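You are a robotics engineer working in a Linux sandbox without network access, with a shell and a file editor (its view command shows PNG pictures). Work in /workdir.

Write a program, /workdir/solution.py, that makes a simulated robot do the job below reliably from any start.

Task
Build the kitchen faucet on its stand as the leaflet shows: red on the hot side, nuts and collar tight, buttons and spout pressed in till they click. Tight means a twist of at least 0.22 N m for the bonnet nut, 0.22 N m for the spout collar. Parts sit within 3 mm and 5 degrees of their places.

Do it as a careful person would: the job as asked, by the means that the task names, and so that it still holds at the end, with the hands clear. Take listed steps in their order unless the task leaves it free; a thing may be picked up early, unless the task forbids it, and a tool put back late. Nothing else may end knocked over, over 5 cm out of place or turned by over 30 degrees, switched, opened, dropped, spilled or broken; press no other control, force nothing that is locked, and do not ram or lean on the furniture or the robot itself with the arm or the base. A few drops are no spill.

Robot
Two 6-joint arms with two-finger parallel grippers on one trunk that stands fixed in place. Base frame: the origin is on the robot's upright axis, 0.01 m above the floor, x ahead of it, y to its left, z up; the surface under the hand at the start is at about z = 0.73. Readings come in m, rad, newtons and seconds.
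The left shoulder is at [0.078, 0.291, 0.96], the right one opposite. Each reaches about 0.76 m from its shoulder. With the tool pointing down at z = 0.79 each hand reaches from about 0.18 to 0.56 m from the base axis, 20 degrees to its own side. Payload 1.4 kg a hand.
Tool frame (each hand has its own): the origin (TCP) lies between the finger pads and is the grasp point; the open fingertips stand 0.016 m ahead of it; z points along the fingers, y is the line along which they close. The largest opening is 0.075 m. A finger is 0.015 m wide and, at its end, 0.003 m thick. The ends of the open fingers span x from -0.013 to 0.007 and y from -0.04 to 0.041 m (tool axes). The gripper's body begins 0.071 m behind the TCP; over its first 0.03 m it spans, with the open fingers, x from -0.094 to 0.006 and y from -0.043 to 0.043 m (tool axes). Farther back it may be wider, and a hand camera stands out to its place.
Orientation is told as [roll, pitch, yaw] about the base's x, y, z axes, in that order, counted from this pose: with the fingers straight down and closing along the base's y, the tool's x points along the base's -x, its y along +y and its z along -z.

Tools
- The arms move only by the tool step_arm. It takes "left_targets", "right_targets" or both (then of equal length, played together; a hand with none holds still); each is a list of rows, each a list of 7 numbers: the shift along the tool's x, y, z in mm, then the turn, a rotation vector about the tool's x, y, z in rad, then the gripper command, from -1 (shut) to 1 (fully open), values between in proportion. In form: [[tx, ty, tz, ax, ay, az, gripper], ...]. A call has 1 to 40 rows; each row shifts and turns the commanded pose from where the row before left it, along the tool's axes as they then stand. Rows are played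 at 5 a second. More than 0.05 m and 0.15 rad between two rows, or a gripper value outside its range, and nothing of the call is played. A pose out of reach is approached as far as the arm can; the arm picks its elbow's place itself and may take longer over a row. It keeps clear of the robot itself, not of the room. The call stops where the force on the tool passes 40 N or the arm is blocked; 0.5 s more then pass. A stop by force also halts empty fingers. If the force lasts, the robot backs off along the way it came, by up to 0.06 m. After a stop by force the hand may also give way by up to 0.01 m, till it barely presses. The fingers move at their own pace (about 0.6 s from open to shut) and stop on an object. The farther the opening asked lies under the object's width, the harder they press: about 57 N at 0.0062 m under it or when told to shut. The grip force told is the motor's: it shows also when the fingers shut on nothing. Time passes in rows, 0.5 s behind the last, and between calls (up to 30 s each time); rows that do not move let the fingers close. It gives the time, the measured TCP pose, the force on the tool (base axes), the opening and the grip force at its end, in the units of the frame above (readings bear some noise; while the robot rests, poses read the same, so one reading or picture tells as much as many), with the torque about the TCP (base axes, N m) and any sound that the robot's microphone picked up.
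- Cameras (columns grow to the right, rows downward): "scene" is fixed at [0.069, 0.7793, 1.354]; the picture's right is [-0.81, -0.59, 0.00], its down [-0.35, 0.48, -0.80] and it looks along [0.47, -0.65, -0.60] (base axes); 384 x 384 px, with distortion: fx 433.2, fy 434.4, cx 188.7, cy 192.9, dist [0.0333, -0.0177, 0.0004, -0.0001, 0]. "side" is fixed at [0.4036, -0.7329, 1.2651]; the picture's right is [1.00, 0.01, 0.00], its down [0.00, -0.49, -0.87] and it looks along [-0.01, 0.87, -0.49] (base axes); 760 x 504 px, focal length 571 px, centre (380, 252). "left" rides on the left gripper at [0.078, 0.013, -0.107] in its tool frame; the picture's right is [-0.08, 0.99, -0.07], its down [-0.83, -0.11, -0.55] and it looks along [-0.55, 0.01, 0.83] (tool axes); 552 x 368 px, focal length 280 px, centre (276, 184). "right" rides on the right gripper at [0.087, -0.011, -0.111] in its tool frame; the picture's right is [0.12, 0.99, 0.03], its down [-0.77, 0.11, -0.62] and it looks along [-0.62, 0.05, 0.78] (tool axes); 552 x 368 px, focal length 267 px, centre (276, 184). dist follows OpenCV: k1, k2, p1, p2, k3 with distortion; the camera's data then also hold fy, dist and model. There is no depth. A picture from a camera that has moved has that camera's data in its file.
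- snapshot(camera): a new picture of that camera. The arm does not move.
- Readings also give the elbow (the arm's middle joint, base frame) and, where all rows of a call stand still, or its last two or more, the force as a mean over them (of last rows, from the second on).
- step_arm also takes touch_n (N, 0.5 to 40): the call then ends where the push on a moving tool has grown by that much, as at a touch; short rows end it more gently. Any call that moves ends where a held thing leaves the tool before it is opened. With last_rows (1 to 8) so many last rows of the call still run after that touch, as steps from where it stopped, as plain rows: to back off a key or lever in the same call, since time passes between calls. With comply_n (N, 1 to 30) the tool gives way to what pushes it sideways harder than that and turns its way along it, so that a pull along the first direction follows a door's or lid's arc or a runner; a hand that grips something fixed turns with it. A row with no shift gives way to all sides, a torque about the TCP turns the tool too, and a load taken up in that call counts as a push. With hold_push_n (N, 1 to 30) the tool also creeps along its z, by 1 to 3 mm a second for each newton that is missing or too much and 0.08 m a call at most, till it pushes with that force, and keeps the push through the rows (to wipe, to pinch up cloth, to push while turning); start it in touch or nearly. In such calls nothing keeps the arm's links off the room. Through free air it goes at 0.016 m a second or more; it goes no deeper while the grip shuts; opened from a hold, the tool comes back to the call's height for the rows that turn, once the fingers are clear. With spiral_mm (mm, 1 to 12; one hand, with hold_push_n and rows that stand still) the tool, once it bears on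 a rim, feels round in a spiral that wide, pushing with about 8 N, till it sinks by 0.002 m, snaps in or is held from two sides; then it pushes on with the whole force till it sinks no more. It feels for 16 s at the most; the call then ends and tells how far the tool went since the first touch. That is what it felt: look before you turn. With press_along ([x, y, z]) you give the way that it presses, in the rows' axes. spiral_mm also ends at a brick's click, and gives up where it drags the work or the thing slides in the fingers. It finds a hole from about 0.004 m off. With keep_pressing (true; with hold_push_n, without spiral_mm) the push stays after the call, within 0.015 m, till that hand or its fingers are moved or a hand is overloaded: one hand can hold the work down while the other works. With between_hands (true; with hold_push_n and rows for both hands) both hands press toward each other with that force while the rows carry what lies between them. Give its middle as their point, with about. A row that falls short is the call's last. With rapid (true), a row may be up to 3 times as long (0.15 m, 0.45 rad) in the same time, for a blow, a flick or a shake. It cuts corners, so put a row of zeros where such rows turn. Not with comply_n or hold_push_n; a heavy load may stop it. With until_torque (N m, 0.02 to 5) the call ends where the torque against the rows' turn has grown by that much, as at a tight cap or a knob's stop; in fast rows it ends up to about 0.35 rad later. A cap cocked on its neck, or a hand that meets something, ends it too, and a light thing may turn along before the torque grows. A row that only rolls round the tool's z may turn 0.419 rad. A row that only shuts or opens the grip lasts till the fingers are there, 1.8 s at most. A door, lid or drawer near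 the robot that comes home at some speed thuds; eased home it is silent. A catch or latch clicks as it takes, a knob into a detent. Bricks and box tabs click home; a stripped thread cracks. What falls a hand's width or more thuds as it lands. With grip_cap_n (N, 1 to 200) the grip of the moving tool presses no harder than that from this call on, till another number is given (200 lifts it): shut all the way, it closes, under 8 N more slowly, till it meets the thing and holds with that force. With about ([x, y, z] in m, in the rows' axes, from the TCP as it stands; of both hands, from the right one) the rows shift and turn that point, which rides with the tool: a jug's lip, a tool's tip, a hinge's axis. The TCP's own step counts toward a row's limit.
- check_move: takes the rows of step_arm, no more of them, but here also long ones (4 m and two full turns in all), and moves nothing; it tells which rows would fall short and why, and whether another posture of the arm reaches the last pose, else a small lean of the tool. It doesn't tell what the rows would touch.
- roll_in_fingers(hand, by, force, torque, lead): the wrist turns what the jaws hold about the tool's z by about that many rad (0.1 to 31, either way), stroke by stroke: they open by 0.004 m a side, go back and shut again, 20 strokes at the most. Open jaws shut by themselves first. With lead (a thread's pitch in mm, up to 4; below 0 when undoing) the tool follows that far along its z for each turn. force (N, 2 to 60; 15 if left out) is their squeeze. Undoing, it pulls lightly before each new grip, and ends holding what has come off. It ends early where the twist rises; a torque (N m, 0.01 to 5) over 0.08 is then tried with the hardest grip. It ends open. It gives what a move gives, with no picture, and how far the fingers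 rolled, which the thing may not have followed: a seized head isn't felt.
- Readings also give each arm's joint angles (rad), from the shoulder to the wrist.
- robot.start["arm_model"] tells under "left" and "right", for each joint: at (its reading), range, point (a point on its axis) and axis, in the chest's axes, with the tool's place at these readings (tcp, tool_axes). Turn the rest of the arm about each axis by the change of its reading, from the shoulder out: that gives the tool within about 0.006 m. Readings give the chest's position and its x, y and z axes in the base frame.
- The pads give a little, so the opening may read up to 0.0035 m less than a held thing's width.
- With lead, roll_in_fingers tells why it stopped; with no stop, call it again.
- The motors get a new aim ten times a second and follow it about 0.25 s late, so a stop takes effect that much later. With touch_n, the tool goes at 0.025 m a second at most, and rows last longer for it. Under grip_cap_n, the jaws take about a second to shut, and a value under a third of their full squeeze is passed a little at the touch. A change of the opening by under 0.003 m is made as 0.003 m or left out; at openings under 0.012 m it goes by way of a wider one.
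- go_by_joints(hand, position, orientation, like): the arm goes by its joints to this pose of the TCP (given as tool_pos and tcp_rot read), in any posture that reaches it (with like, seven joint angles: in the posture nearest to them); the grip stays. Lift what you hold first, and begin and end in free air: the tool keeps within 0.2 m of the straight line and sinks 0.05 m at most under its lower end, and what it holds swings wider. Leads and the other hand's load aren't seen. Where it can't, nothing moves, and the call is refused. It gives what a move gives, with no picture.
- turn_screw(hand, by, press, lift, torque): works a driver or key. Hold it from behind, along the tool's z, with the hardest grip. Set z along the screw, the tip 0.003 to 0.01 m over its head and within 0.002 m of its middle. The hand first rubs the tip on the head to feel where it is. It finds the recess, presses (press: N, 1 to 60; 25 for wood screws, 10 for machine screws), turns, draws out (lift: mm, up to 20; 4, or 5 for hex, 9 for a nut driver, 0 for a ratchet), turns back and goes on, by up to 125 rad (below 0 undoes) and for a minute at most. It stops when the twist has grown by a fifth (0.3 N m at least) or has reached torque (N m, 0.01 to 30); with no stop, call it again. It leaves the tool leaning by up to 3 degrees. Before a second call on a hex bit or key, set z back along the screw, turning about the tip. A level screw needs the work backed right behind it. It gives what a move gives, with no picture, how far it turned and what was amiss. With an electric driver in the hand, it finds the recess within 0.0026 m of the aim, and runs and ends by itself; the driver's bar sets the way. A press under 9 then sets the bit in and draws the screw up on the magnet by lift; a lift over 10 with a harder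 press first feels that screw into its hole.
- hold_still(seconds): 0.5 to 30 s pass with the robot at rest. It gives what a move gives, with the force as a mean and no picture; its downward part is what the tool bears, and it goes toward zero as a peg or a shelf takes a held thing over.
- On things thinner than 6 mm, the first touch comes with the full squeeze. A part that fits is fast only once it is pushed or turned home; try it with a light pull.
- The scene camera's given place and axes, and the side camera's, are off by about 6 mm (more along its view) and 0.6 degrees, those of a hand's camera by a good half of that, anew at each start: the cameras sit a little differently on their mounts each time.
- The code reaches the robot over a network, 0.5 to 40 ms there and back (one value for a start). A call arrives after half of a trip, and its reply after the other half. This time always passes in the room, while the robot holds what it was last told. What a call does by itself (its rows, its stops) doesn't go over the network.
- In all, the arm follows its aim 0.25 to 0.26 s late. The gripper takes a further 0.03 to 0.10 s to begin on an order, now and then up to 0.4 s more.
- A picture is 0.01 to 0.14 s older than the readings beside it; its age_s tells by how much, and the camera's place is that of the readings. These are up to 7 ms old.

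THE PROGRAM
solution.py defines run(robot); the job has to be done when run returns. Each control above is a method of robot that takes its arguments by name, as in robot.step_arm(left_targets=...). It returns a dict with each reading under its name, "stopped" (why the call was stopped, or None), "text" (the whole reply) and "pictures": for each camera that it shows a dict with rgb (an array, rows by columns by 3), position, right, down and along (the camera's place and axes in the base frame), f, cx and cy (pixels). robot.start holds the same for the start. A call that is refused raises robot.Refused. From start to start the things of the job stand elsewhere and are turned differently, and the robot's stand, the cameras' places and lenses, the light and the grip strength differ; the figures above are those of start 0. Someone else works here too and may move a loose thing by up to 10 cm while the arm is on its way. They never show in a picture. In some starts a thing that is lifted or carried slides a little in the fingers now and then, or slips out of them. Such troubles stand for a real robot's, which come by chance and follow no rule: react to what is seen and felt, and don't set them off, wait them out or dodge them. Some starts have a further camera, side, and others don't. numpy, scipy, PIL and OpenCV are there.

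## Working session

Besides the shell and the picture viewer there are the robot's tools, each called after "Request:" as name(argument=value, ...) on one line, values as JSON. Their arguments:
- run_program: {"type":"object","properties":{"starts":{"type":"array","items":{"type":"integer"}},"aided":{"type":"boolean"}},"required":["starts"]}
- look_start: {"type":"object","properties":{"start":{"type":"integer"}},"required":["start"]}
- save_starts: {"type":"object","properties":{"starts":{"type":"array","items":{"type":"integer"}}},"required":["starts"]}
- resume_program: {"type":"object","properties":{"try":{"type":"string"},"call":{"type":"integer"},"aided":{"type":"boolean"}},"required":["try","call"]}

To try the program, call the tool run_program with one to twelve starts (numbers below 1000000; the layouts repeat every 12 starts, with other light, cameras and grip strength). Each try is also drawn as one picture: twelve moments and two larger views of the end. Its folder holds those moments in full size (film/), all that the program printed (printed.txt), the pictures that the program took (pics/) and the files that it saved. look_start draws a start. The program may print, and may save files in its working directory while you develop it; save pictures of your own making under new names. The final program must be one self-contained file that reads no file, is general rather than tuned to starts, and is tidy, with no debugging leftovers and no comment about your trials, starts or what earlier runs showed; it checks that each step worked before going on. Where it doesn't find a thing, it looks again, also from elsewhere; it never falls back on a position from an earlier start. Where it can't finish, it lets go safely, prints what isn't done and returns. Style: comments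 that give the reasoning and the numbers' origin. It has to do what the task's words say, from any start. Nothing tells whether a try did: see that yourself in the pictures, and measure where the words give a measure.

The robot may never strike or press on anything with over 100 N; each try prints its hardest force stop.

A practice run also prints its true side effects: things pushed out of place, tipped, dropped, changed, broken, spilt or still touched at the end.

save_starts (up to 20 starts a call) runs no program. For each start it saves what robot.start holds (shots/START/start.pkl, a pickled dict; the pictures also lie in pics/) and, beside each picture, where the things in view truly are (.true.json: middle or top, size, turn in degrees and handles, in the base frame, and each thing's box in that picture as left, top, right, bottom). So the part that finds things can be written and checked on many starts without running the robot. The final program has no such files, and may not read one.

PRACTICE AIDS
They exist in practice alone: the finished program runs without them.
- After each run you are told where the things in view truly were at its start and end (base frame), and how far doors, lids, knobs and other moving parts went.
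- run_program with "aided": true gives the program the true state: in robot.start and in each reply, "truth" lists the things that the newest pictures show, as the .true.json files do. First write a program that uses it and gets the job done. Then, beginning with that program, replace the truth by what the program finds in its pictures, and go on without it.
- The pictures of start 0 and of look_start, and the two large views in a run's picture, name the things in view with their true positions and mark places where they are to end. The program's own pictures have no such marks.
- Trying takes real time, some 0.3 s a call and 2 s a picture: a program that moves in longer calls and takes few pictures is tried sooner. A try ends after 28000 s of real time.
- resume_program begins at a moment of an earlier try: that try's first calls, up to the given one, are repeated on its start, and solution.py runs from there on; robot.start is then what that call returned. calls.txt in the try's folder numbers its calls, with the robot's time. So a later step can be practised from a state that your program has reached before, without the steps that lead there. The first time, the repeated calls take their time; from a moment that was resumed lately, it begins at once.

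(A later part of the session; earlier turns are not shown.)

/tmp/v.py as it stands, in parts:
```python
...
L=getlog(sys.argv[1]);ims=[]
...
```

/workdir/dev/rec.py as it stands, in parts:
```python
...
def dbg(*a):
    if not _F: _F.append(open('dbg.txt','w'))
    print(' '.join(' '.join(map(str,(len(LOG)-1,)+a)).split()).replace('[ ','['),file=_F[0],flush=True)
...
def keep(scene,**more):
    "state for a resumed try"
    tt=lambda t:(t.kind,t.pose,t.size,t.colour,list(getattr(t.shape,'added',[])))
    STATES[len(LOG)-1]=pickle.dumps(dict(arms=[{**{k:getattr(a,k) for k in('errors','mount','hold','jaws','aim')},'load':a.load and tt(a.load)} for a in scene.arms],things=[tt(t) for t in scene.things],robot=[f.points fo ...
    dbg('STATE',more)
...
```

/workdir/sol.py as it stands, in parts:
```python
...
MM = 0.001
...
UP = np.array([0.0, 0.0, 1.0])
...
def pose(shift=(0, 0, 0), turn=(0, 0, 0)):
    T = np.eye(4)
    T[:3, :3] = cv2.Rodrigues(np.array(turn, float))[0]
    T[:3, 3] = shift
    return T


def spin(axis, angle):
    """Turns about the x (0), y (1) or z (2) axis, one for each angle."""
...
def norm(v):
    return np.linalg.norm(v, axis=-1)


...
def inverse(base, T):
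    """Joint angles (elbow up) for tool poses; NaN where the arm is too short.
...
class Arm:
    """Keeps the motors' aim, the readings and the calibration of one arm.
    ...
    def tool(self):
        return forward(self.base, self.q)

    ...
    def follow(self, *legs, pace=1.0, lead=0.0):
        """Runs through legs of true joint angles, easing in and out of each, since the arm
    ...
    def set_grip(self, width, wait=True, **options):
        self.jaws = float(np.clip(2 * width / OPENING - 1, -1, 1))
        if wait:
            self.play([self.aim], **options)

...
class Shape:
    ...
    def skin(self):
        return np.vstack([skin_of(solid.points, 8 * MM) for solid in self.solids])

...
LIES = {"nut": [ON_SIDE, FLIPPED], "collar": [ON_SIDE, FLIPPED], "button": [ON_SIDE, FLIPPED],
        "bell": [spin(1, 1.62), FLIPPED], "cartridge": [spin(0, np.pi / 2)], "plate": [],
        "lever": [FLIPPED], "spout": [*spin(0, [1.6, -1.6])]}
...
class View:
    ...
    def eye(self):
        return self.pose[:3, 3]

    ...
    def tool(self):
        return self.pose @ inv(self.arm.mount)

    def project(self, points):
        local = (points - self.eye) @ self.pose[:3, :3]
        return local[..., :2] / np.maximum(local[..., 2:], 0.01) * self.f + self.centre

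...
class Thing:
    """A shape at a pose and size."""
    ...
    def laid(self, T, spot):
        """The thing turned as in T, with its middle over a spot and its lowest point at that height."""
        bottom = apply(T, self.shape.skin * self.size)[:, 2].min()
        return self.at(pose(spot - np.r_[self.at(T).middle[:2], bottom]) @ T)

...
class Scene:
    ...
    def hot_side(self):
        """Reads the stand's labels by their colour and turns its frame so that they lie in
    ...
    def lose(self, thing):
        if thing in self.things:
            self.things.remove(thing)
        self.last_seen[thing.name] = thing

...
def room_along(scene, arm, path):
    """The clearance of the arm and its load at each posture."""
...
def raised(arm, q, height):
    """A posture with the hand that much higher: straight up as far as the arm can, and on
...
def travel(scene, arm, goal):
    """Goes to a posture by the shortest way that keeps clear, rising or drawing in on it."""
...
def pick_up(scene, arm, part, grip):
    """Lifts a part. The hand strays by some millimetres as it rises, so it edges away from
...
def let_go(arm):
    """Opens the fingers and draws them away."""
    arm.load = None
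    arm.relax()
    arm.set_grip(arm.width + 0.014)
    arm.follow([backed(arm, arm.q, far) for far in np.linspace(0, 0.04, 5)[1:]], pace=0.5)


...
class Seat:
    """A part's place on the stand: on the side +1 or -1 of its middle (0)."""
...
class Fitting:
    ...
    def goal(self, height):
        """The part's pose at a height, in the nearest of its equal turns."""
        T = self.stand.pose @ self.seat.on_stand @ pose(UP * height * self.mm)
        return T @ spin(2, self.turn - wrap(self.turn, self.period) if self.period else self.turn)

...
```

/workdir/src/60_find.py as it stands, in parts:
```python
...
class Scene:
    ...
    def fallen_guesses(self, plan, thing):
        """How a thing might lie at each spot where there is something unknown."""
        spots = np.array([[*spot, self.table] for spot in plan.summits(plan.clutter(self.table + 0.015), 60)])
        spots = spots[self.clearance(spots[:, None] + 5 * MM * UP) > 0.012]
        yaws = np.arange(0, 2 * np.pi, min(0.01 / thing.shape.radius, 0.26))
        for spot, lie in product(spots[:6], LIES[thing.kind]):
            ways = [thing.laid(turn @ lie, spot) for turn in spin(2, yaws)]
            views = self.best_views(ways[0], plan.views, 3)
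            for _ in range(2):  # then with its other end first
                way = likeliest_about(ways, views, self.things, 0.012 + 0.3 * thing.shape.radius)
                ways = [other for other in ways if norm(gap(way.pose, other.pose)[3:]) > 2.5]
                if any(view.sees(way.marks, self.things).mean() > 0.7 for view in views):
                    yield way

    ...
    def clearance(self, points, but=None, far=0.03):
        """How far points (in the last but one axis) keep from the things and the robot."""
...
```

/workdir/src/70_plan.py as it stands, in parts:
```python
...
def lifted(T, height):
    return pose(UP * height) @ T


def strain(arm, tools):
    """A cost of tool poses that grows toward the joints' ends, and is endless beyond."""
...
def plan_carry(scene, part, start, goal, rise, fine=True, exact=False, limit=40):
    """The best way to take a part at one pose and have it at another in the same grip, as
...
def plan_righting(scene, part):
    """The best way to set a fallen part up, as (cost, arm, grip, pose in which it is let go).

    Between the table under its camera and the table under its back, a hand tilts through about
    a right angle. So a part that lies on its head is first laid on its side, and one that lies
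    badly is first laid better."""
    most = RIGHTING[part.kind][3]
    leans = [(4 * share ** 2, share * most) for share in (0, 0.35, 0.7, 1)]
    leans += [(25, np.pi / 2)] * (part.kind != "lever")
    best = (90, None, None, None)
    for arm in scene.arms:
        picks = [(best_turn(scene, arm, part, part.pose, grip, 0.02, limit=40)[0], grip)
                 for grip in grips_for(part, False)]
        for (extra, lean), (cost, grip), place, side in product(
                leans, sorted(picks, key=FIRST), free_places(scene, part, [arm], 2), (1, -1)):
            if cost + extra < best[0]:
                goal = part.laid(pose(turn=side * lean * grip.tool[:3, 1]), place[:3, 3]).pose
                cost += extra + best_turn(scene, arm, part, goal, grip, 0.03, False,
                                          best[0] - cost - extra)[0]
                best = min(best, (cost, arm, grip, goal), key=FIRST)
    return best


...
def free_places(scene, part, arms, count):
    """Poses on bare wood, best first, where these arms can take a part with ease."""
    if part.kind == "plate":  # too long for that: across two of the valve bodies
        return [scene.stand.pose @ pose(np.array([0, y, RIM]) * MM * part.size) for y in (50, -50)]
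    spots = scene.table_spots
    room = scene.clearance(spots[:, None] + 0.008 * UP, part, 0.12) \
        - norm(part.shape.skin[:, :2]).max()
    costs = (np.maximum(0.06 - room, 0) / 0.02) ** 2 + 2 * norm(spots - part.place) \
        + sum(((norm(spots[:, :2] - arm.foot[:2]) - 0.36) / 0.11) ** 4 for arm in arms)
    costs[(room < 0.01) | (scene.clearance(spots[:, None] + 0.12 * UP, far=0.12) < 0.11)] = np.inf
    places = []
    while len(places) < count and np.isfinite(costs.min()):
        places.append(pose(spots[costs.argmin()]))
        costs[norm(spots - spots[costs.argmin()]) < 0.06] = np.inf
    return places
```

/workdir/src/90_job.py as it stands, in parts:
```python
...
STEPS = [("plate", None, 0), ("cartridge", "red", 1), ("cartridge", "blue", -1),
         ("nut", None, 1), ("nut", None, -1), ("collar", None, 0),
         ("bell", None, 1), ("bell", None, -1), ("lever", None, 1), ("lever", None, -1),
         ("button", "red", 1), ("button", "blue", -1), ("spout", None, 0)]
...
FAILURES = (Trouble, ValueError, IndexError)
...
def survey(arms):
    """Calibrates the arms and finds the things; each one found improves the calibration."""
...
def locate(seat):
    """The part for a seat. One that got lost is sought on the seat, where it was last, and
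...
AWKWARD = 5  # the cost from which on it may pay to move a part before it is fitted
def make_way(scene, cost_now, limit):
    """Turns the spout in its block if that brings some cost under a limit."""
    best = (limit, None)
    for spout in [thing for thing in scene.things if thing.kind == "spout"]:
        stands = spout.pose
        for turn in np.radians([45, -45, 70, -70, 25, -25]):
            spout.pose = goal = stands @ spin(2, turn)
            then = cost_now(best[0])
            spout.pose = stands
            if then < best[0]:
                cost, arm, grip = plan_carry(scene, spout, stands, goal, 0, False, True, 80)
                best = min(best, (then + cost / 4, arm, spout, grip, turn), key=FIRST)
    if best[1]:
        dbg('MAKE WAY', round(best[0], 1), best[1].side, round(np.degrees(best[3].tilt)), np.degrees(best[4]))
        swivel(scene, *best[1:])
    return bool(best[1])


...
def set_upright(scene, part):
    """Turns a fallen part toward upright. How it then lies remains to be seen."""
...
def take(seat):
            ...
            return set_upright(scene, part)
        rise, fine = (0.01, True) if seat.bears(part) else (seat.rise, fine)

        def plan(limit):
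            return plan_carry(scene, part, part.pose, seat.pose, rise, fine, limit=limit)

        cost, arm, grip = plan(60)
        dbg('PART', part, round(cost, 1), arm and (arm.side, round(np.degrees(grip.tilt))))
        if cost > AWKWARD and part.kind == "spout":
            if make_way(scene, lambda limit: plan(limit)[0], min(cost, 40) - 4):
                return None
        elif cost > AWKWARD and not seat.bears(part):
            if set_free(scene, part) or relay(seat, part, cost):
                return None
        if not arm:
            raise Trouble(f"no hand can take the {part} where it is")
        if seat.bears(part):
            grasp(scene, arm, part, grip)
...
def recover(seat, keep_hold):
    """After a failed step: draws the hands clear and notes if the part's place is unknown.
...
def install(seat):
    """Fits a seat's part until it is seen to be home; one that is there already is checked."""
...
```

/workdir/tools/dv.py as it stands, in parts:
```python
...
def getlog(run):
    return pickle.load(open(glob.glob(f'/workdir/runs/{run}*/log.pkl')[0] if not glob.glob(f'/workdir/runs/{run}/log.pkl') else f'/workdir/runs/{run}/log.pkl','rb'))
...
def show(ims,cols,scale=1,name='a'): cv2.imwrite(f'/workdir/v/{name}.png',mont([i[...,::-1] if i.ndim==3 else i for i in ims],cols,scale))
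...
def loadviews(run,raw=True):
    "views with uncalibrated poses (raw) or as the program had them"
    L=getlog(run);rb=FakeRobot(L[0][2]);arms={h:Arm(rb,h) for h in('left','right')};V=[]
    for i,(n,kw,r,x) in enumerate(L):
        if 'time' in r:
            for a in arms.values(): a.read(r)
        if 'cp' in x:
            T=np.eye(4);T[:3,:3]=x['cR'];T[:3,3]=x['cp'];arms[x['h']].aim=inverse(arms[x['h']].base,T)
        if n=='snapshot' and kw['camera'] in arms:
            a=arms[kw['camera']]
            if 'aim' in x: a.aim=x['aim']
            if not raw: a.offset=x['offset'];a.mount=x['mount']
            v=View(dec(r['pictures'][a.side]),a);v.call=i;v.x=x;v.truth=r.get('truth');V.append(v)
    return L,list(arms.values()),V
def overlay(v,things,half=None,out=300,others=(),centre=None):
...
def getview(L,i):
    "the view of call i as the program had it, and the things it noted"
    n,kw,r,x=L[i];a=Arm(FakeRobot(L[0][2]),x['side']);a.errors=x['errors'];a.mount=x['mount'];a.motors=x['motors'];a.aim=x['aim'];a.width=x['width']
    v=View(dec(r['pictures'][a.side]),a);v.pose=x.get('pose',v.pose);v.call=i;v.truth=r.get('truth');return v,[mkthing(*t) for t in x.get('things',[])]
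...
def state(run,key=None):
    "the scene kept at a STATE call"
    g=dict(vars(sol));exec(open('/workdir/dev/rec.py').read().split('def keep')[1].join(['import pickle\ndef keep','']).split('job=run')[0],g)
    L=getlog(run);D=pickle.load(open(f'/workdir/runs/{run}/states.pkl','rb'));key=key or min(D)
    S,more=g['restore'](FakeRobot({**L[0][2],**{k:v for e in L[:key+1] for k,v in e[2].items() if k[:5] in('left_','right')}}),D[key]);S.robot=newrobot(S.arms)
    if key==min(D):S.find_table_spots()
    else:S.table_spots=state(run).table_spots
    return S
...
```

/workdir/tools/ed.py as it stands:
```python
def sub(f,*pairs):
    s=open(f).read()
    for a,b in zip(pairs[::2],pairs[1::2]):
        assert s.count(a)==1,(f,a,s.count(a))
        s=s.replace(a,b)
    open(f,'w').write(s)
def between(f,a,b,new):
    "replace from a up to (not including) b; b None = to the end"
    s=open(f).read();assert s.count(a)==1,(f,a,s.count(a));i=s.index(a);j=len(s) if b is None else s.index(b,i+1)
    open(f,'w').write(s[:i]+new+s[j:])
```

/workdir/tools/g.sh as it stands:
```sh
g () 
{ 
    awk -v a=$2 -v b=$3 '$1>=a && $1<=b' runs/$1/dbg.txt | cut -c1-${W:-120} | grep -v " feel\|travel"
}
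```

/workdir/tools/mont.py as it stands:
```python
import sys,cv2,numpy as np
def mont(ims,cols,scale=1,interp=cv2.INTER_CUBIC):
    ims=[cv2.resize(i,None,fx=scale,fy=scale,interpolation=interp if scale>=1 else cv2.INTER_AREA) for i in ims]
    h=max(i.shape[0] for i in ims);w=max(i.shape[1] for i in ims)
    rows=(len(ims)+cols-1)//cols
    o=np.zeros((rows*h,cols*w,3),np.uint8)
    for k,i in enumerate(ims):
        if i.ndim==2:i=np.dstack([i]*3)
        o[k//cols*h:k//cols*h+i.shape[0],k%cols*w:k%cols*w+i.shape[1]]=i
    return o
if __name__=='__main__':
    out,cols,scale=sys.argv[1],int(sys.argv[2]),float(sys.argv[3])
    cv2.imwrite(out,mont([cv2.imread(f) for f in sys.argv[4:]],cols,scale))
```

```bash
cd /workdir && PYTHONPATH=tools python3 - <<'E'
from ed import *
sub('src/70_plan.py','''    leans = [(4 * share ** 2, share * most) for share in (0, 0.35, 0.7, 1)]
    leans += [(25, np.pi / 2)] * (part.kind != "lever")
''','''    leans = [(4 * share ** 2, share * most) for share in (0, 0.35, 0.7, 1) if most]
    leans.append((25, np.pi if part.kind == "lever" else np.pi / 2))
''')
sub('src/90_job.py','''        if cost > AWKWARD and part.kind == "spout":
''','''        if part.fallen and not arm:
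            return set_upright(scene, part)
        if cost > AWKWARD and part.kind == "spout":
''','''if thing.kind == "spout"]:''','''if thing.kind == "spout" and not thing.fallen]:''')
E
cat > dev/m9.py <<'E'
MOST_FAILURES=4
def spill(S,part,tip):
    "development: drops a part tipped over"
    global grips_for
    place=free_places(S,part,[min(S.arms,key=lambda a:norm(a.foot-part.place))],1)[0]
    g0=grips_for
    if tip>100: grips_for=lambda p,f:[g for g in g0(p,f) if g.tilt>.65]
    cost,arm,grip=plan_carry(S,part,part.pose,None,0,False);grips_for=g0
    if not arm or cost>15: return
    pick_up(S,arm,part,grip)
    for h in np.arange(.04,.3,.02):
        T=np.concatenate([lifted(place,h)@spin(2,np.arange(24)*np.pi/12)@pose(turn=grip.tool[:3,1]*np.radians(tip)*s)@grip.tool for s in(1,-1)])
        T[:,:3,3]=place[:3,3]+UP*h
        c=strain(arm,T)+RNG.random(48)*2;ok=[k for k in np.argsort(c) if c[k]<6 and room_along(S,arm,inverse(arm.base,T[k:k+1]))[0]>.015]
        if ok: travel(S,arm,inverse(arm.base,T[ok[0]]));break
    part.pose=arm.tool@arm.hold
    arm.load=None;arm.set_grip(.075);arm.grip=None
    arm.follow([raised(arm,arm.q,.03),raised(arm,arm.q,.06)])
    dbg('SPILT',part,tip,h,place[:2,3]*1000)
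    S.lose(part)
def main(robot):
    global RNG
    RNG=np.random.default_rng(int(robot.start['left_tool_pos'][0]*1e4))
    S=survey([Arm(robot,'left'),Arm(robot,'right')]);hot=S.hot_side()
    for n,tip in((0,0),(1,40),(5,[105,135][RNG.integers(2)]),(6,90),(7,135),(8,150),(10,135),(12,30)):
        kind,colour,y=STEPS[n];keep(S,n=n,hot=hot);seat=Seat(S,kind,colour,y*hot)
        try:
            if tip:spill(S,locate(seat),tip)
        except FAILURES as e:
            dbg('NO SPILL',e)
            for a in S.arms:
                if a.load:p=a.load;let_go(a);S.lose(p)
        try:install(seat)
        except FAILURES as e:
            dbg('GAVE UP',kind,e);print('GAVE UP',kind)
            with suppress(*FAILURES):recover(seat,False)
            if seat.name in S.missing:S.wanted[seat.name]-=1
    print('DONE')
E
tools/build.sh dev/m9.py; cat tools/t.sh
```

```text
cd /workdir; for r in "$@"; do echo "== $r"; grep "TROUBLE\|STATE\|RELAY\|FREE\|MAKE\|SLID\|SEARCH\|real s\|Traceback\|>>\|TURN" runs/$r/dbg.txt | grep -v "heard: snap'\]\|torque grew\|twist" | sed "s/Traceback.*\(File.*File.*\)/TB \1/; s/[~^]//g; s/STATE {'n': \([0-9]*\).*/#\1/; s/step_arm //" | cut -c1-${W:-170} | awk '/#[0-9]+$/{printf "%s ",$0;next}{print}'; done
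```

Request:
run_program(starts=[3,4,5,6], aided=true)

```text
start 3: the program ran to its end; ended at 3256 s after 1351 calls; force stops 0; side effects: none; picture: runs/044_start3/film.png
truly, at the start (base frame, m): deck plate middle [0.531, 0.289, 0.752], turned -90.0 degrees; hot cartridge middle [0.607, 0.372, 0.765], turned 170.0 degrees; trim bell middle [0.672, 0.034, 0.751], turned 127.0 degrees; faucet lever middle [0.314, 0.079, 0.742], turned -91.0 degrees; cold cartridge middle [0.431, 0.639, 0.765], turned 96.0 degrees; trim bell middle [0.441, -0.047, 0.751], turned 40.0 degrees; faucet lever middle [0.415, 0.039, 0.742], turned 138.0 degrees; bonnet nut middle [0.343, 0.565, 0.743], turned 118.0 degrees; hot button middle [0.369, 0.495, 0.74], turned -111.0 degrees; bonnet nut middle [0.286, 0.497, 0.743], turned 91.0 degrees; cold button middle [0.461, 0.381, 0.74], turned 54.0 degrees; spout collar middle [0.513, 0.659, 0.747], turned -130.0 degrees; gooseneck spout middle [0.581, -0.045, 0.826], turned -170.0 degrees
truly, at the end (base frame, m): deck plate middle [0.403, 0.293, 0.782], turned -80.0 degrees; hot cartridge middle [0.387, 0.395, 0.813], turned 99.0 degrees; trim bell middle [0.386, 0.395, 0.805], turned 71.0 degrees; faucet lever middle [0.384, 0.42, 0.829], turned 99.0 degrees; cold cartridge middle [0.431, 0.639, 0.765], turned 96.0 degrees; trim bell middle [0.42, 0.196, 0.805], turned 66.0 degrees; faucet lever middle [0.415, 0.039, 0.742], turned 138.0 degrees; bonnet nut middle [0.343, 0.565, 0.743], turned 118.0 degrees; hot button middle [0.424, -0.051, 0.745], turned -60.0 degrees; bonnet nut middle [0.286, 0.497, 0.743], turned 91.0 degrees; cold button middle [0.461, 0.381, 0.74], turned 54.0 degrees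; spout collar middle [0.404, 0.294, 0.801], turned -105.0 degrees; gooseneck spout middle [0.351, 0.286, 0.877], turned -81.0 degrees; leaflet middle [0.754, 0.399, 0.867], turned -78.0 degrees
GAVE UP button
DONE

start 4: the program ran to its end; ended at 1705 s after 869 calls; force stops 0; side effects: none; picture: runs/044_start4/film.png
truly, at the start (base frame, m): deck plate middle [0.623, 0.098, 0.75], turned -107.0 degrees; hot cartridge middle [0.253, 0.221, 0.762], turned 6.0 degrees; trim bell middle [0.364, 0.141, 0.748], turned -31.0 degrees; faucet lever middle [0.294, 0.017, 0.74], turned 177.0 degrees; cold cartridge middle [0.562, 0.261, 0.762], turned 89.0 degrees; trim bell middle [0.444, 0.501, 0.748], turned -165.0 degrees; faucet lever middle [0.498, -0.174, 0.74], turned -60.0 degrees; bonnet nut middle [0.621, 0.46, 0.741], turned -140.0 degrees; hot button middle [0.37, 0.202, 0.738], turned -95.0 degrees; bonnet nut middle [0.447, 0.35, 0.741], turned -83.0 degrees; cold button middle [0.48, 0.312, 0.738], turned -136.0 degrees; spout collar middle [0.431, -0.313, 0.745], turned -71.0 degrees; gooseneck spout middle [0.56, -0.291, 0.822], turned 173.0 degrees
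truly, at the end (base frame, m): deck plate middle [0.488, 0.086, 0.779], turned 83.0 degrees; hot cartridge middle [0.5, 0.185, 0.809], turned -97.0 degrees; trim bell middle [0.476, -0.014, 0.801], turned -50.0 degrees; faucet lever middle [0.503, 0.21, 0.826], turned 83.0 degrees; cold cartridge middle [0.562, 0.261, 0.762], turned 89.0 degrees; trim bell middle [0.501, 0.185, 0.801], turned 5.0 degrees; faucet lever middle [0.498, -0.174, 0.74], turned -60.0 degrees; bonnet nut middle [0.621, 0.46, 0.741], turned -140.0 degrees; hot button middle [0.5, 0.185, 0.84], turned -87.0 degrees; bonnet nut middle [0.447, 0.35, 0.741], turned -83.0 degrees; cold button middle [0.48, 0.312, 0.738], turned -136.0 degrees; spout collar middle [0.488, 0.086, 0.798], turned -133.0 degrees; gooseneck spout middle [0.436, 0.092, 0.872], turned -97.0 degrees
DONE

start 5: the program ran to its end; ended at 1376 s after 689 calls; force stops 0; side effects: none; picture: runs/044_start5/film.png
truly, at the start (base frame, m): deck plate middle [0.585, 0.202, 0.748], turned -88.0 degrees; hot cartridge middle [0.334, 0.574, 0.76], turned -163.0 degrees; trim bell middle [0.348, 0.175, 0.746], turned 37.0 degrees; faucet lever middle [0.428, -0.22, 0.738], turned -53.0 degrees; cold cartridge middle [0.398, 0.418, 0.76], turned 41.0 degrees; trim bell middle [0.206, 0.402, 0.746], turned 113.0 degrees; faucet lever middle [0.62, 0.006, 0.738], turned -154.0 degrees; bonnet nut middle [0.267, 0.275, 0.739], turned 157.0 degrees; hot button middle [0.301, 0.469, 0.736], turned 69.0 degrees; bonnet nut middle [0.569, 0.621, 0.739], turned -117.0 degrees; cold button middle [0.574, 0.392, 0.736], turned 157.0 degrees; spout collar middle [0.374, -0.045, 0.743], turned 125.0 degrees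; gooseneck spout middle [0.614, -0.142, 0.819], turned -172.0 degrees
truly, at the end (base frame, m): deck plate middle [0.449, 0.204, 0.777], turned -82.0 degrees; hot cartridge middle [0.434, 0.303, 0.807], turned -82.0 degrees; trim bell middle [0.46, 0.107, 0.799], turned 31.0 degrees; faucet lever middle [0.428, -0.22, 0.738], turned -53.0 degrees; cold cartridge middle [0.398, 0.418, 0.76], turned 41.0 degrees; trim bell middle [0.435, 0.303, 0.799], turned 98.0 degrees; faucet lever middle [0.431, 0.328, 0.823], turned 98.0 degrees; bonnet nut middle [0.267, 0.275, 0.739], turned 157.0 degrees; hot button middle [0.434, 0.303, 0.837], turned 63.0 degrees; bonnet nut middle [0.569, 0.621, 0.739], turned -117.0 degrees; cold button middle [0.574, 0.392, 0.736], turned 157.0 degrees; spout collar middle [0.448, 0.205, 0.795], turned -25.0 degrees; gooseneck spout middle [0.396, 0.198, 0.869], turned -82.0 degrees; leaflet middle [0.741, 0.305, 0.856], turned -81.0 degrees
DONE

start 6: the program ran to its end; ended at 3813 s after 1500 calls; force stops 0; side effects: none; picture: runs/044_start6/film.png
truly, at the start (base frame, m): deck plate middle [0.603, 0.185, 0.75], turned -83.0 degrees; hot cartridge middle [0.498, 0.54, 0.761], turned -74.0 degrees; trim bell middle [0.593, -0.006, 0.748], turned -61.0 degrees; faucet lever middle [0.527, -0.088, 0.74], turned 110.0 degrees; cold cartridge middle [0.353, 0.611, 0.761], turned 47.0 degrees; trim bell middle [0.409, 0.004, 0.748], turned 49.0 degrees; faucet lever middle [0.447, -0.288, 0.74], turned -91.0 degrees; bonnet nut middle [0.506, 0.349, 0.741], turned 167.0 degrees; hot button middle [0.554, 0.126, 0.738], turned 56.0 degrees; bonnet nut middle [0.355, 0.338, 0.741], turned 152.0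 degrees; cold button middle [0.277, 0.36, 0.738], turned -150.0 degrees; spout collar middle [0.627, 0.562, 0.745], turned -63.0 degrees; gooseneck spout middle [0.573, -0.187, 0.818], turned 176.0 degrees
truly, at the end (base frame, m): deck plate middle [0.483, 0.187, 0.778], turned -93.0 degrees; hot cartridge middle [0.416, 0.486, 0.742], turned 81.0 degrees; trim bell middle [0.473, 0.091, 0.799], turned -124.0 degrees; faucet lever middle [0.616, 0.337, 0.745], turned 112.0 degrees; cold cartridge middle [0.353, 0.611, 0.761], turned 47.0 degrees; trim bell middle [0.486, 0.286, 0.799], turned 84.0 degrees; faucet lever middle [0.447, -0.288, 0.74], turned -91.0 degrees; bonnet nut middle [0.506, 0.349, 0.741], turned 167.0 degrees; hot button middle [0.408, 0.438, 0.738], turned 127.0 degrees; bonnet nut middle [0.355, 0.338, 0.741], turned 152.0 degrees; cold button middle [0.277, 0.36, 0.738], turned -150.0 degrees; spout collar middle [0.438, 0.484, 0.753], turned -65.0 degrees; gooseneck spout middle [0.433, 0.192, 0.866], turned -95.0 degrees
GAVE UP cartridge
GAVE UP collar
GAVE UP button
DONE
```

```bash
cd /workdir; for r in $(ls runs | tail -4); do echo == $r; grep -E "SPILT|SPILL|RIGHTING|TROUBLE|GAVE|HOME|real s|Error| found" runs/$r/dbg.txt | awk '$1>70' | cut -c1-130; done
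```

```text
== 044_start3
109 HOME [-1.4 0.4 0.4 -9.4 2.6 3137.7]
128 SPILT red cartridge 40 0.06 [556. 472.]
138 found red cartridge 1.41 [561.8 470.4 748.9]
138 RIGHTING red cartridge 1.3 left -45 0 [540. 552.]
166 found red cartridge 1.60 [541.6 553.7 739.9]
208 HOME [2.3 0.5 0.1 -1.2 0.4 -5.2]
223 SPILT collar 105 0.09999999999999999 [572. 440.]
235 found collar 1.30 [590.4 418.6 762.1]
235 RIGHTING collar 1.3 left -50 12 [553.5 536. ]
263 found collar 1.50 [551.7 536.3 738.4]
357 HOME [-0. -1.1 0. 0.9 -0.8 -260.2]
375 SPILT bell 90 0.06 [572. 440.]
387 found bell 1.09 [499.7 385.6 767.4]
387 RIGHTING bell 26.7 left 110 90 [554. 488.]
415 found bell 1.63 [555.5 476.8 766.6]
415 RIGHTING bell 25.0 left 120 90 [586. 152.]
443 found bell 1.68 [584.2 147.2 767.4]
443 RIGHTING bell 25.0 left 125 90 [538. 504.]
454 TROUBLE stopped in row 9 (left hand): the held thing left the tool; the commanded pose is now the measured one
467 found bell 1.56 [612.1 146.1 774.5]
467 RIGHTING bell 25.6 left -125 90 [554. 440.]
494 found bell 1.54 [554.5 438.9 765. ]
494 RIGHTING bell 12.3 left 75 20 [533.8 568. ]
523 found bell 1.76 [541.3 571.7 740.8]
555 HOME [0.1 0.1 0.1 0.1 -1.1 11.6]
570 SPILT bell 135 0.27999999999999997 [604. 136.]
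582 found bell 1.60 [433.7 -47.7 741.2]
619 HOME [-1.9 0.2 0. 0.4 -2. -520.1]
639 SPILT lever 150 0.27999999999999997 [604. 136.]
650 found lever 1.53 [306.7 97.3 741.3]
707 HOME [2.1 0.9 0.1 0.1 -0.4 72.1]
719 SPILT red button 135 0.27999999999999997 [428. -56.]
729 found red button 1.59 [359.7 461.5 749.6]
729 RIGHTING red button 36.1 left -130 90 [423. -56.]
887 TROUBLE the button is not to be found
1008 TROUBLE the button is not to be found
1130 TROUBLE the button is not to be found
1253 TROUBLE the button is not to be found
1253 GAVE UP button the button is not to be found
1256 NO SPILL list index out of range
1351 HOME [0.4 -1.2 0.2 -2.7 -4.4 -25. ]
1351 real s 3269
== 044_start4
121 HOME [-0.7 -0.2 0.2 -1.7 -8.9 -2.7]
135 SPILT red cartridge 40 0.06 [364. 392.]
145 found red cartridge 1.31 [389.6 323.1 746.6]
145 RIGHTING red cartridge 0.3 left -45 0 [316. 344.]
179 found red cartridge 1.58 [310.4 345.7 738.3]
227 HOME [1.2 -1.9 0.1 -0.9 0. -3129.8]
248 SPILT collar 135 0.27999999999999997 [396. -216.]
259 found collar 1.58 [428.1 -315.6 737.9]
428 HOME [-0.1 -0.4 0.1 -0.2 -1.7 782. ]
443 SPILT bell 90 0.19999999999999998 [380. 424.]
473 found bell 1.63 [254.3 213. 769.3]
473 RIGHTING bell 25.1 left 145 90 [381.6 408. ]
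503 found bell 1.40 [382.2 408.7 762.5]
503 RIGHTING bell 2.0 left 75 20 [438. 504.]
532 found bell 1.57 [449.4 506.1 736.7]
577 HOME [1.7 0.2 0.1 0.2 -1.1 -266.7]
592 SPILT bell 135 0.27999999999999997 [364. 408.]
603 found bell 1.80 [354.4 116.8 738.7]
637 HOME [-0.5 0.1 0.1 -0.9 -1.1 798.2]
655 SPILT lever 150 0.27999999999999997 [428. 488.]
665 found lever 1.33 [317.4 12.1 738.2]
697 HOME [1.6 -0.2 0. -0.6 0.4 42.6]
713 SPILT red button 135 0.27999999999999997 [316. 120.]
725 found red button 1.51 [370.8 199. 738.3]
781 NO SPILL list index out of range
869 HOME [0.1 -0.1 -0.2 1.6 -7.6 4.6]
869 real s 1859
== 044_start5
122 HOME [0.5 0.2 0.4 -7.1 -3. 3138. ]
136 SPILT red cartridge 40 0.06 [444. 568.]
146 found red cartridge 1.22 [442.1 579.7 746. ]
146 RIGHTING red cartridge 0.2 left -45 0 [300. 536.]
174 found red cartridge 1.58 [299.7 535.5 734.9]
208 HOME [0.9 -0.6 0. 0.5 0.7 3117.5]
216 NO SPILL the collar is not where it was
228 found collar 1.64 [299.7 -33.1 736.8]
317 HOME [0.4 -0.1 0.1 0.4 -0.7 -269.4]
337 SPILT bell 90 0.09999999999999999 [332. 568.]
347 found bell 2.08 [237.3 567.8 736.8]
380 HOME [1.5 0.5 0.1 0.2 -0.7 8.1]
394 SPILT bell 135 0.27999999999999997 [380. 536.]
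404 found bell 1.83 [343.7 178.9 734.7]
438 HOME [-1.7 -0.7 0.1 -0.2 -1.4 -530. ]
467 SPILT lever 150 0.27999999999999997 [380. 584.]
480 found lever 1.42 [643.8 15.4 736.1]
543 HOME [1. 0.3 0. -0.5 -0.1 19.1]
563 SPILT red button 135 0.27999999999999997 [332. 520.]
573 found red button 1.62 [314.4 487.1 736.3]
604 NO SPILL list index out of range
689 HOME [0.4 -0.9 0.2 -2.2 -3.1 -17.5]
689 real s 1484
== 044_start6
124 HOME [0.2 -0.3 0.3 10.2 -4.8 -3131.3]
138 SPILT red cartridge 40 0.06 [396. 488.]
148 found red cartridge 1.20 [406. 461.1 749.6]
148 RIGHTING red cartridge 0.4 left -40 0 [300. 504.]
178 TROUBLE the fingers shut to 20 mm on the red cartridge
302 TROUBLE the cartridge is not to be found
432 TROUBLE the cartridge is not to be found
549 TROUBLE the cartridge is not to be found
549 GAVE UP cartridge the cartridge is not to be found
567 SPILT collar 135 0.27999999999999997 [428. 472.]
578 found collar 1.41 [618.8 564.4 740.6]
604 TROUBLE the collar is not where it was
721 TROUBLE the collar is not to be found
835 TROUBLE the collar is not to be found
951 TROUBLE the collar is not to be found
951 GAVE UP collar the collar is not to be found
976 SPILT bell 90 0.07999999999999999 [412. -104.]
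986 found bell 1.74 [501.6 -227.5 743. ]
991 TROUBLE the bell is not where it was
1004 found bell 1.61 [387.1 -73.5 742.3]
1036 HOME [-4.4 0.9 -0.1 -0.8 -1.1 24.5]
1055 SPILT bell 135 0.27999999999999997 [412. -152.]
1065 found bell 1.52 [484.1 -220.6 745.4]
1101 HOME [-2.7 -0.7 -0. -0.5 -1.5 791.5]
1124 SPILT lever 150 0.27999999999999997 [412. -120.]
1137 found lever 1.26 [523.1 -99.8 742.5]
1194 HOME [-3. 0.5 -0. 0.2 -0.5 27.4]
1234 TROUBLE the red button has slipped
1302 TROUBLE the red button does not go home
1354 TROUBLE the red button does not go home
1391 TROUBLE the red button does not go home
1391 GAVE UP button the red button does not go home
1398 NO SPILL list index out of range
1500 HOME [-0.5 -0.3 0.6 2. -2.1 -17.7]
1500 real s 4106
```

```bash
cd /workdir && . tools/g.sh; g 044_start6 138 200 | cut -c1-210; g 044_start6 567 640 | cut -c1-210; g 044_start3 729 790 | cut -c1-230
```

```text
138 SPILT red cartridge 40 0.06 [396. 488.]
138 SEARCH [('cartridge', 'red')] [422.8 492.6]
148 tried [(np.float64(0.4), 0, 387, 465), (np.float64(0.21), 1, 493, 349), (np.float64(0.21), 1, 566, 374), (np.float64
148 found red cartridge 1.20 [406. 461.1 749.6]
148 RIGHTING red cartridge 0.4 left -40 0 [300. 504.]
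151 loose red cartridge 0.48 [5.1 0.7 -3.1 -26.9 1.3 8.1]
159 loose red cartridge 0.46 [1.4 -2.6 0.4 -25.9 6.1 -33.5]
159 pick miss [3.8 -1. 0.5 -21.2 -5.4 -36.6]
165 loose red cartridge 0.47 [-1. 1. 0. 10.6 20.8 -4.8]
165 pick miss [-0.5 3.1 1. -0.6 40.4 -21.7]
171 loose red cartridge 0.44 [-0.2 -0.8 -0.6 -2.1 16.4 -3.3]
171 pick miss [-1.3 0.6 -0.9 -25.3 51.7 -21.9]
177 loose red cartridge 0.43 [0.3 0.6 -0.3 9.8 8.5 15.1]
177 pick miss [-0.2 1.7 0.6 -11.8 50.8 -9.3]
178 width 0.0204 0.013415723843901179
178 TROUBLE the fingers shut to 20 mm on the red cartridge
181 SEARCH [('cartridge', 'red')] [411.6 459.9]
191 tried [(np.float64(0.18), 1, 396, 463), (np.float64(0.15), 1, 471, 367), (np.float64(0.14), 1, 353, 360), (np.float6
191 SEARCH [('cartridge', 'red')] [511.6 279.9]
567 SPILT collar 135 0.27999999999999997 [428. 472.]
567 SEARCH [('collar', None)] [623.7 560.5]
578 tried [(np.float64(0.58), 1, 618, 564), (np.float64(0.35), -1, 616, 568), (np.float64(0.35), -1, 616, 568), (np.floa
578 found collar 1.41 [618.8 564.4 740.6]
578 PART collar 9.9 ('left', 35)
578 RELAY [412. 472.] left 40 3.0 0.6
581 loose collar 0.59 [0.2 -0.3 4.2 -4.9 4.3 0.3]
588 loose collar 0.51 [0.9 1.4 -0. 5.9 -5.7 0.1]
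588 pick miss [1.5 1.6 -0.2 16.5 1.2 4.9]
589 width 0.0393 0.03987451253603961
590 lift [0. 0. 20.] [-2.1 -0.6 13.9]
591 held 0.60 [-0.1 0. 0. -5. -2.3 2.8]
601 PART collar 0.6 ('left', 10)
604 loose collar 0.23 [-2.8 -10.5 -0.5 0.4 -0.3 -0.7]
604 TROUBLE the collar is not where it was
607 SEARCH [('collar', None)] [433.8 485.1]
617 tried [(np.float64(0.29), 1, 428, 472), (np.float64(0.21), 1, 291, 365), (np.float64(0.24), 0, 354, 345), (np.float6
617 SEARCH [('collar', None)] [493.8 305.1]
626 tried [(np.float64(0.3), 1, 498, 347), (np.float64(0.29), 1, 428, 472), (np.float64(0.26), 1, 528, 305), (np.float64
626 SEARCH [('collar', None)] [333.8 325.1]
635 tried [(np.float64(0.29), 1, 494, 348), (np.float64(0.29), 1, 428, 472), (np.float64(0.26), 1, 528, 305), (np.float6
635 tried [(np.float64(0.29), 1, 494, 348), (np.float64(0.29), 1, 428, 472), (np.float64(0.26), 1, 760, 137), (np.float6
635 SEARCH [('collar', None)] [480. 160.]
729 tried [(np.float64(0.72), -1, 359, 461), (np.float64(0.71), -1, 359, 461), (np.float64(0.58), 1, 359, 462), (np.floa
729 found red button 1.59 [359.7 461.5 749.6]
729 RIGHTING red button 36.1 left -130 90 [423. -56.]
732 loose red button 0.66 [0.5 2.5 0.2 19.3 -28.7 14.9]
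740 loose red button 0.57 [-0.2 -0.6 -0.2 6.2 -1.2 -0. ]
740 pick miss [3.1 -3.7 -0. -2.9 -17.5 0.5]
746 loose red button 0.57 [-0.2 -0.1 -0.6 1.5 2.9 -0.1]
746 pick miss [2.6 -2.8 0. -12.5 -10. 20.4]
752 loose red button 0.56 [-0.3 -0.7 0.2 -4. 0.3 0.1]
752 pick miss [2.2 -2.9 0.5 -5.3 -20.9 10. ]
758 loose red button 0.56 [0.4 0.6 0. 2.5 0.4 -0.1]
758 pick miss [1.9 -2.6 0.8 -2.4 -19.6 15.6]
759 width 0.0205 0.021778853271378087
760 lift [-12. 12. 20.] [-11.7 11.7 19.2]
761 held 0.53 [2.1 0.4 -0.1 -0. 7.3 -0.1]
761 SLID 0.53 0.63 [-0.4 0.5 -0.9 93.2 50.1 -29.9]
768 SEARCH [('button', 'red')] [423.1 -57.6]
781 tried [(np.float64(0.31), 1, 423, -48)]
781 SEARCH [('button', 'red')] [523.1 102.4]
```

```bash
cd /workdir; cat /tmp/v.py; cat > /tmp/w.py <<'E'
from dv import *
# /tmp/w.py RUN NAME HALF a b : crops round the truth of NAME in all snapshots a..b
run,name,half,a,b=sys.argv[1:6];L=getlog(run);ims=[];last=None
for i in range(int(a),int(b)+1):
    if L[i][0]!='snapshot':continue
    v,T=getview(L,i);t=[t for t in v.truth if name in t['name']]
    if not t:continue
    t=min(t,key=lambda t:norm(t['centre']-v.eye));s=(t['centre'],t['yaw'],t['tilt'])
    print(i,s if s!=last else '',end='; ');last=s
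    im=overlay(v,T or [Thing('button',pose([9,9,9]),1)],half=float(half),out=220,centre=v.project(np.array(t['centre'])+[0,0,.005]));cv2.putText(im,str(i),(3,14),0,.45,(255,255,0),1);ims.append(im)
show(ims,6,name=sys.argv[6] if len(sys.argv)>6 else 'a')
E
./py /tmp/w.py 044_start6 "hot cart" 90 148 195 a; echo; ./py /tmp/w.py 044_start3 "hot butt" 35 758 790 b; echo; ./py /tmp/w.py 044_start6 "collar" 60 600 620 c; ./py -c "
import cv2,numpy as np
I=[cv2.imread(f'v/{n}.png') for n in 'abc'];w=max(i.shape[1] for i in I);cv2.imwrite('v/a.png',np.vstack([np.pad(i,((0,0),(0,w-i.shape[1]),(0,0))) for i in I]))"
```

```text
from dv import *
import sys
L=getlog(sys.argv[1]);ims=[]
half=int(sys.argv[2])
for i in map(int,sys.argv[3:]):
    v,T=getview(L,i)
    im=overlay(v,T,half=half,out=400);cv2.putText(im,str(i),(5,20),0,.6,(255,255,0),2);ims.append(im)
show(ims,4)
148 ([0.387, 0.468, 0.742], -104.0, 90); 151 ; 159 ; 165 ; 171 ; 177 ; 185 ; 188 ; 191 ; 195 ; 
758 ([0.358, 0.463, 0.74], 76.0, 180); 761 ([0.352, 0.467, 0.761], 77.0, 179); 772 ([0.424, -0.051, 0.745], -60.0, 90); 778 ; 781 ; 787 ; 790 ; 
604 ([0.435, 0.474, 0.753], -61.0, 27); 611 ; 614 ; 617 ; 620 ; 
```

View /workdir/v/a.png

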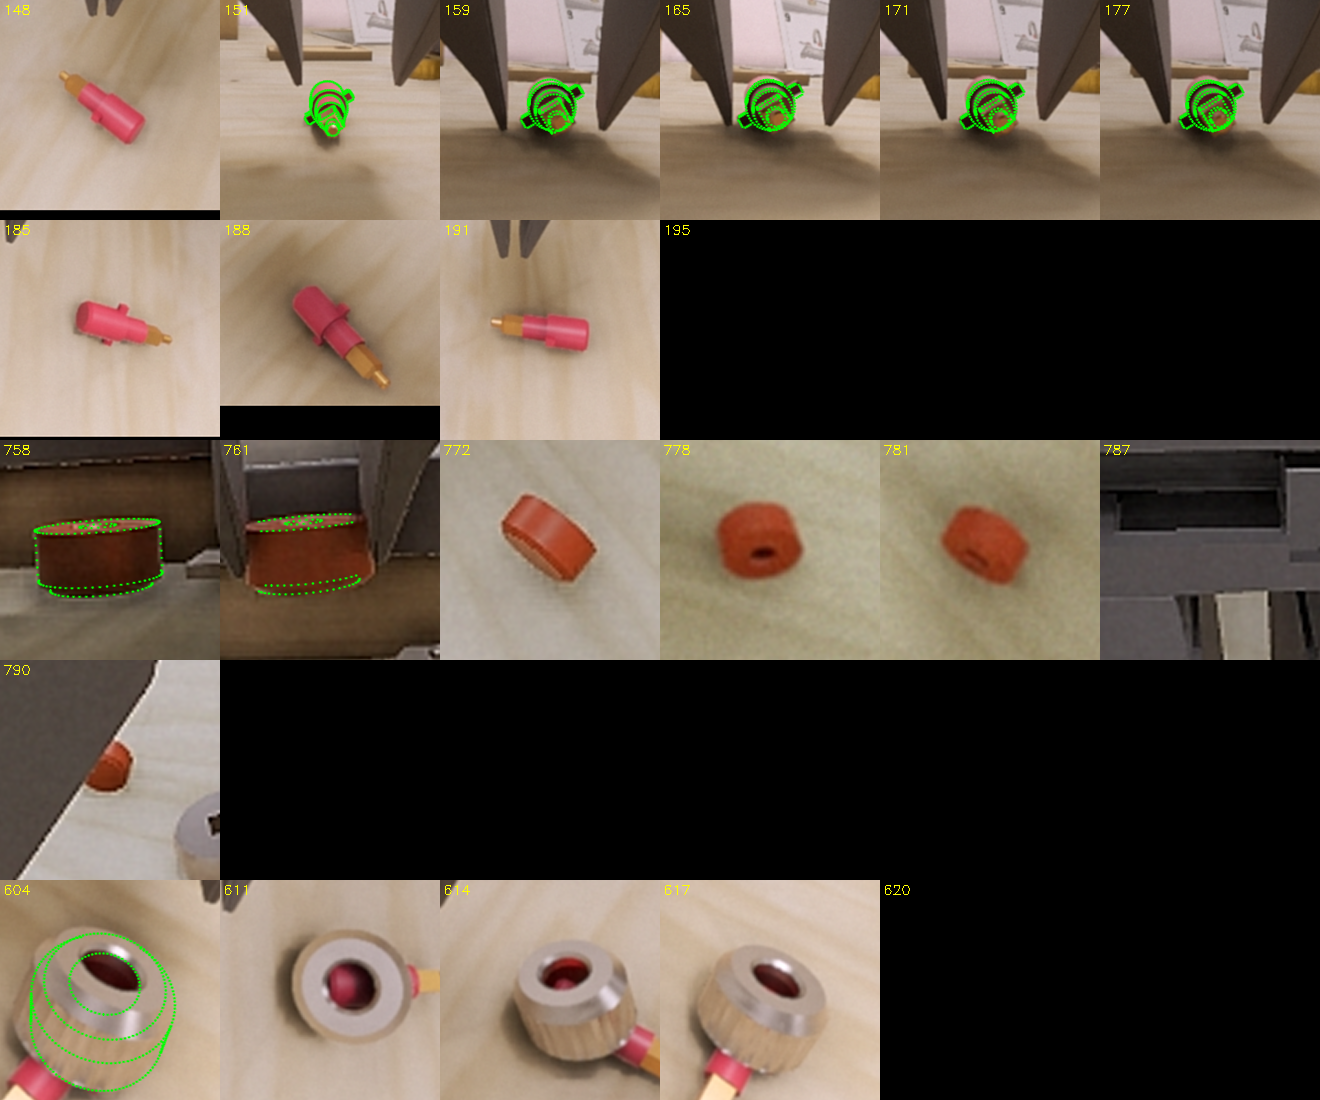

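```bash
cd /workdir && PYTHONPATH=tools python3 - <<'E'
from ed import *
sub('src/60_find.py','spots[self.clearance(spots[:, None] + 5 * MM * UP) > 0.012]','spots[self.clearance(spots[:, None] + 5 * MM * UP, thing) > 0.008]')
sub('src/70_plan.py','free_places(scene, part, [arm], 2), (1, -1)','free_places(scene, part, [arm], 6), (1, -1)',
'''    spots = scene.table_spots
    room = scene.clearance(spots[:, None] + 0.008 * UP, part, 0.12) \\
        - norm(part.shape.skin[:, :2]).max()
''','''    spots, radius = scene.table_spots, min(norm(part.shape.skin[:, :2]).max(), 0.1)
    room = scene.clearance(spots[:, None] + 0.008 * UP, part, radius + 0.06) - radius
''','Poses on bare wood, best first','Free poses on the table, best first')
E
tools/build.sh dev/m9.py; grep STATE runs/044_start3/dbg.txt | head -4; cat > /tmp/pr.py <<'E'
from dv import *
import time
sol.dbg=lambda*a:0
S=state('044_start3',357);S.failed_tools=[]
for kind,lie in eval(sys.argv[1]):
  for xy in[(.555,.477),(.584,.147)]:
    print(kind,lie,xy,end=': ');t0=time.time()
    for yaw in (np.arange(6)*1.047 if lie==0 else [0]):
        p=Thing(kind,np.eye(4),S.size).laid(spin(2,yaw)@LIES[kind][lie],np.r_[xy,S.table]);S.things.append(p)
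        a=None
        if kind=='spout':seat=Seat(S,kind,None,0);c,a,g=plan_carry(S,p,p.pose,seat.pose,seat.rise,False,limit=60);goal=np.eye(4)
        if not a:c,a,g,goal=plan_righting(S,p)
        S.things.pop();print(f'{c:.0f}',a and f'{a.side[0]}{np.degrees(g.tilt):.0f}>{np.degrees(np.arccos(goal[2,2])):.0f}',end=' | ')
    print(round(time.time()-t0),flush=True)
E
(timeout 400 ./py /tmp/pr.py "[('bell',0),('button',0)]" > /tmp/o1 2>&1 & timeout 400 ./py /tmp/pr.py "[('lever',0),('spout',0)]" >/tmp/o2 2>&1; wait); cat /tmp/o1 /tmp/o2
```

```text
65 STATE {'n': 0, 'hot': 1}
109 STATE {'n': 1, 'hot': 1}
208 STATE {'n': 5, 'hot': 1}
357 STATE {'n': 6, 'hot': 1}
bell 0 (0.555, 0.477): 25 l120>90 | 25 l120>90 | 4 l65>10 | 1 l-35>0 | 1 l-50>10 | 11 l75>20 | 5
bell 0 (0.584, 0.147): 25 l120>90 | 14 l85>29 | 1 l-40>10 | 3 l-60>20 | 10 l60>10 | 25 l120>90 | 7
button 0 (0.555, 0.477): 25 l115>90 | 25 l115>90 | 4 l60>12 | 2 l-45>12 | 3 l-55>24 | 11 l75>24 | 8
button 0 (0.584, 0.147): 25 l115>90 | 14 l85>34 | 1 l-45>12 | 3 l-60>24 | 10 l60>12 | 25 l120>90 | 8
lever 0 (0.555, 0.477): 90 None | 25 l-160>180 | 27 l-135>180 | 26 l-135>180 | 25 l-135>180 | 29 l-160>180 | 1
lever 0 (0.584, 0.147): 25 l-160>180 | 90 None | 25 l-135>180 | 33 l-145>180 | 30 l-130>180 | 25 l-160>180 | 1
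spout 0 (0.555, 0.477): 10 l-40>0 | 90 None | 90 None | 12 l-75>0 | 2 l-40>0 | 3 l-55>0 | 3
spout 0 (0.584, 0.147): 90 None | 90 None | 90 None | 2 l-45>0 | 5 l-65>0 | 1 l-40>0 | 2
```

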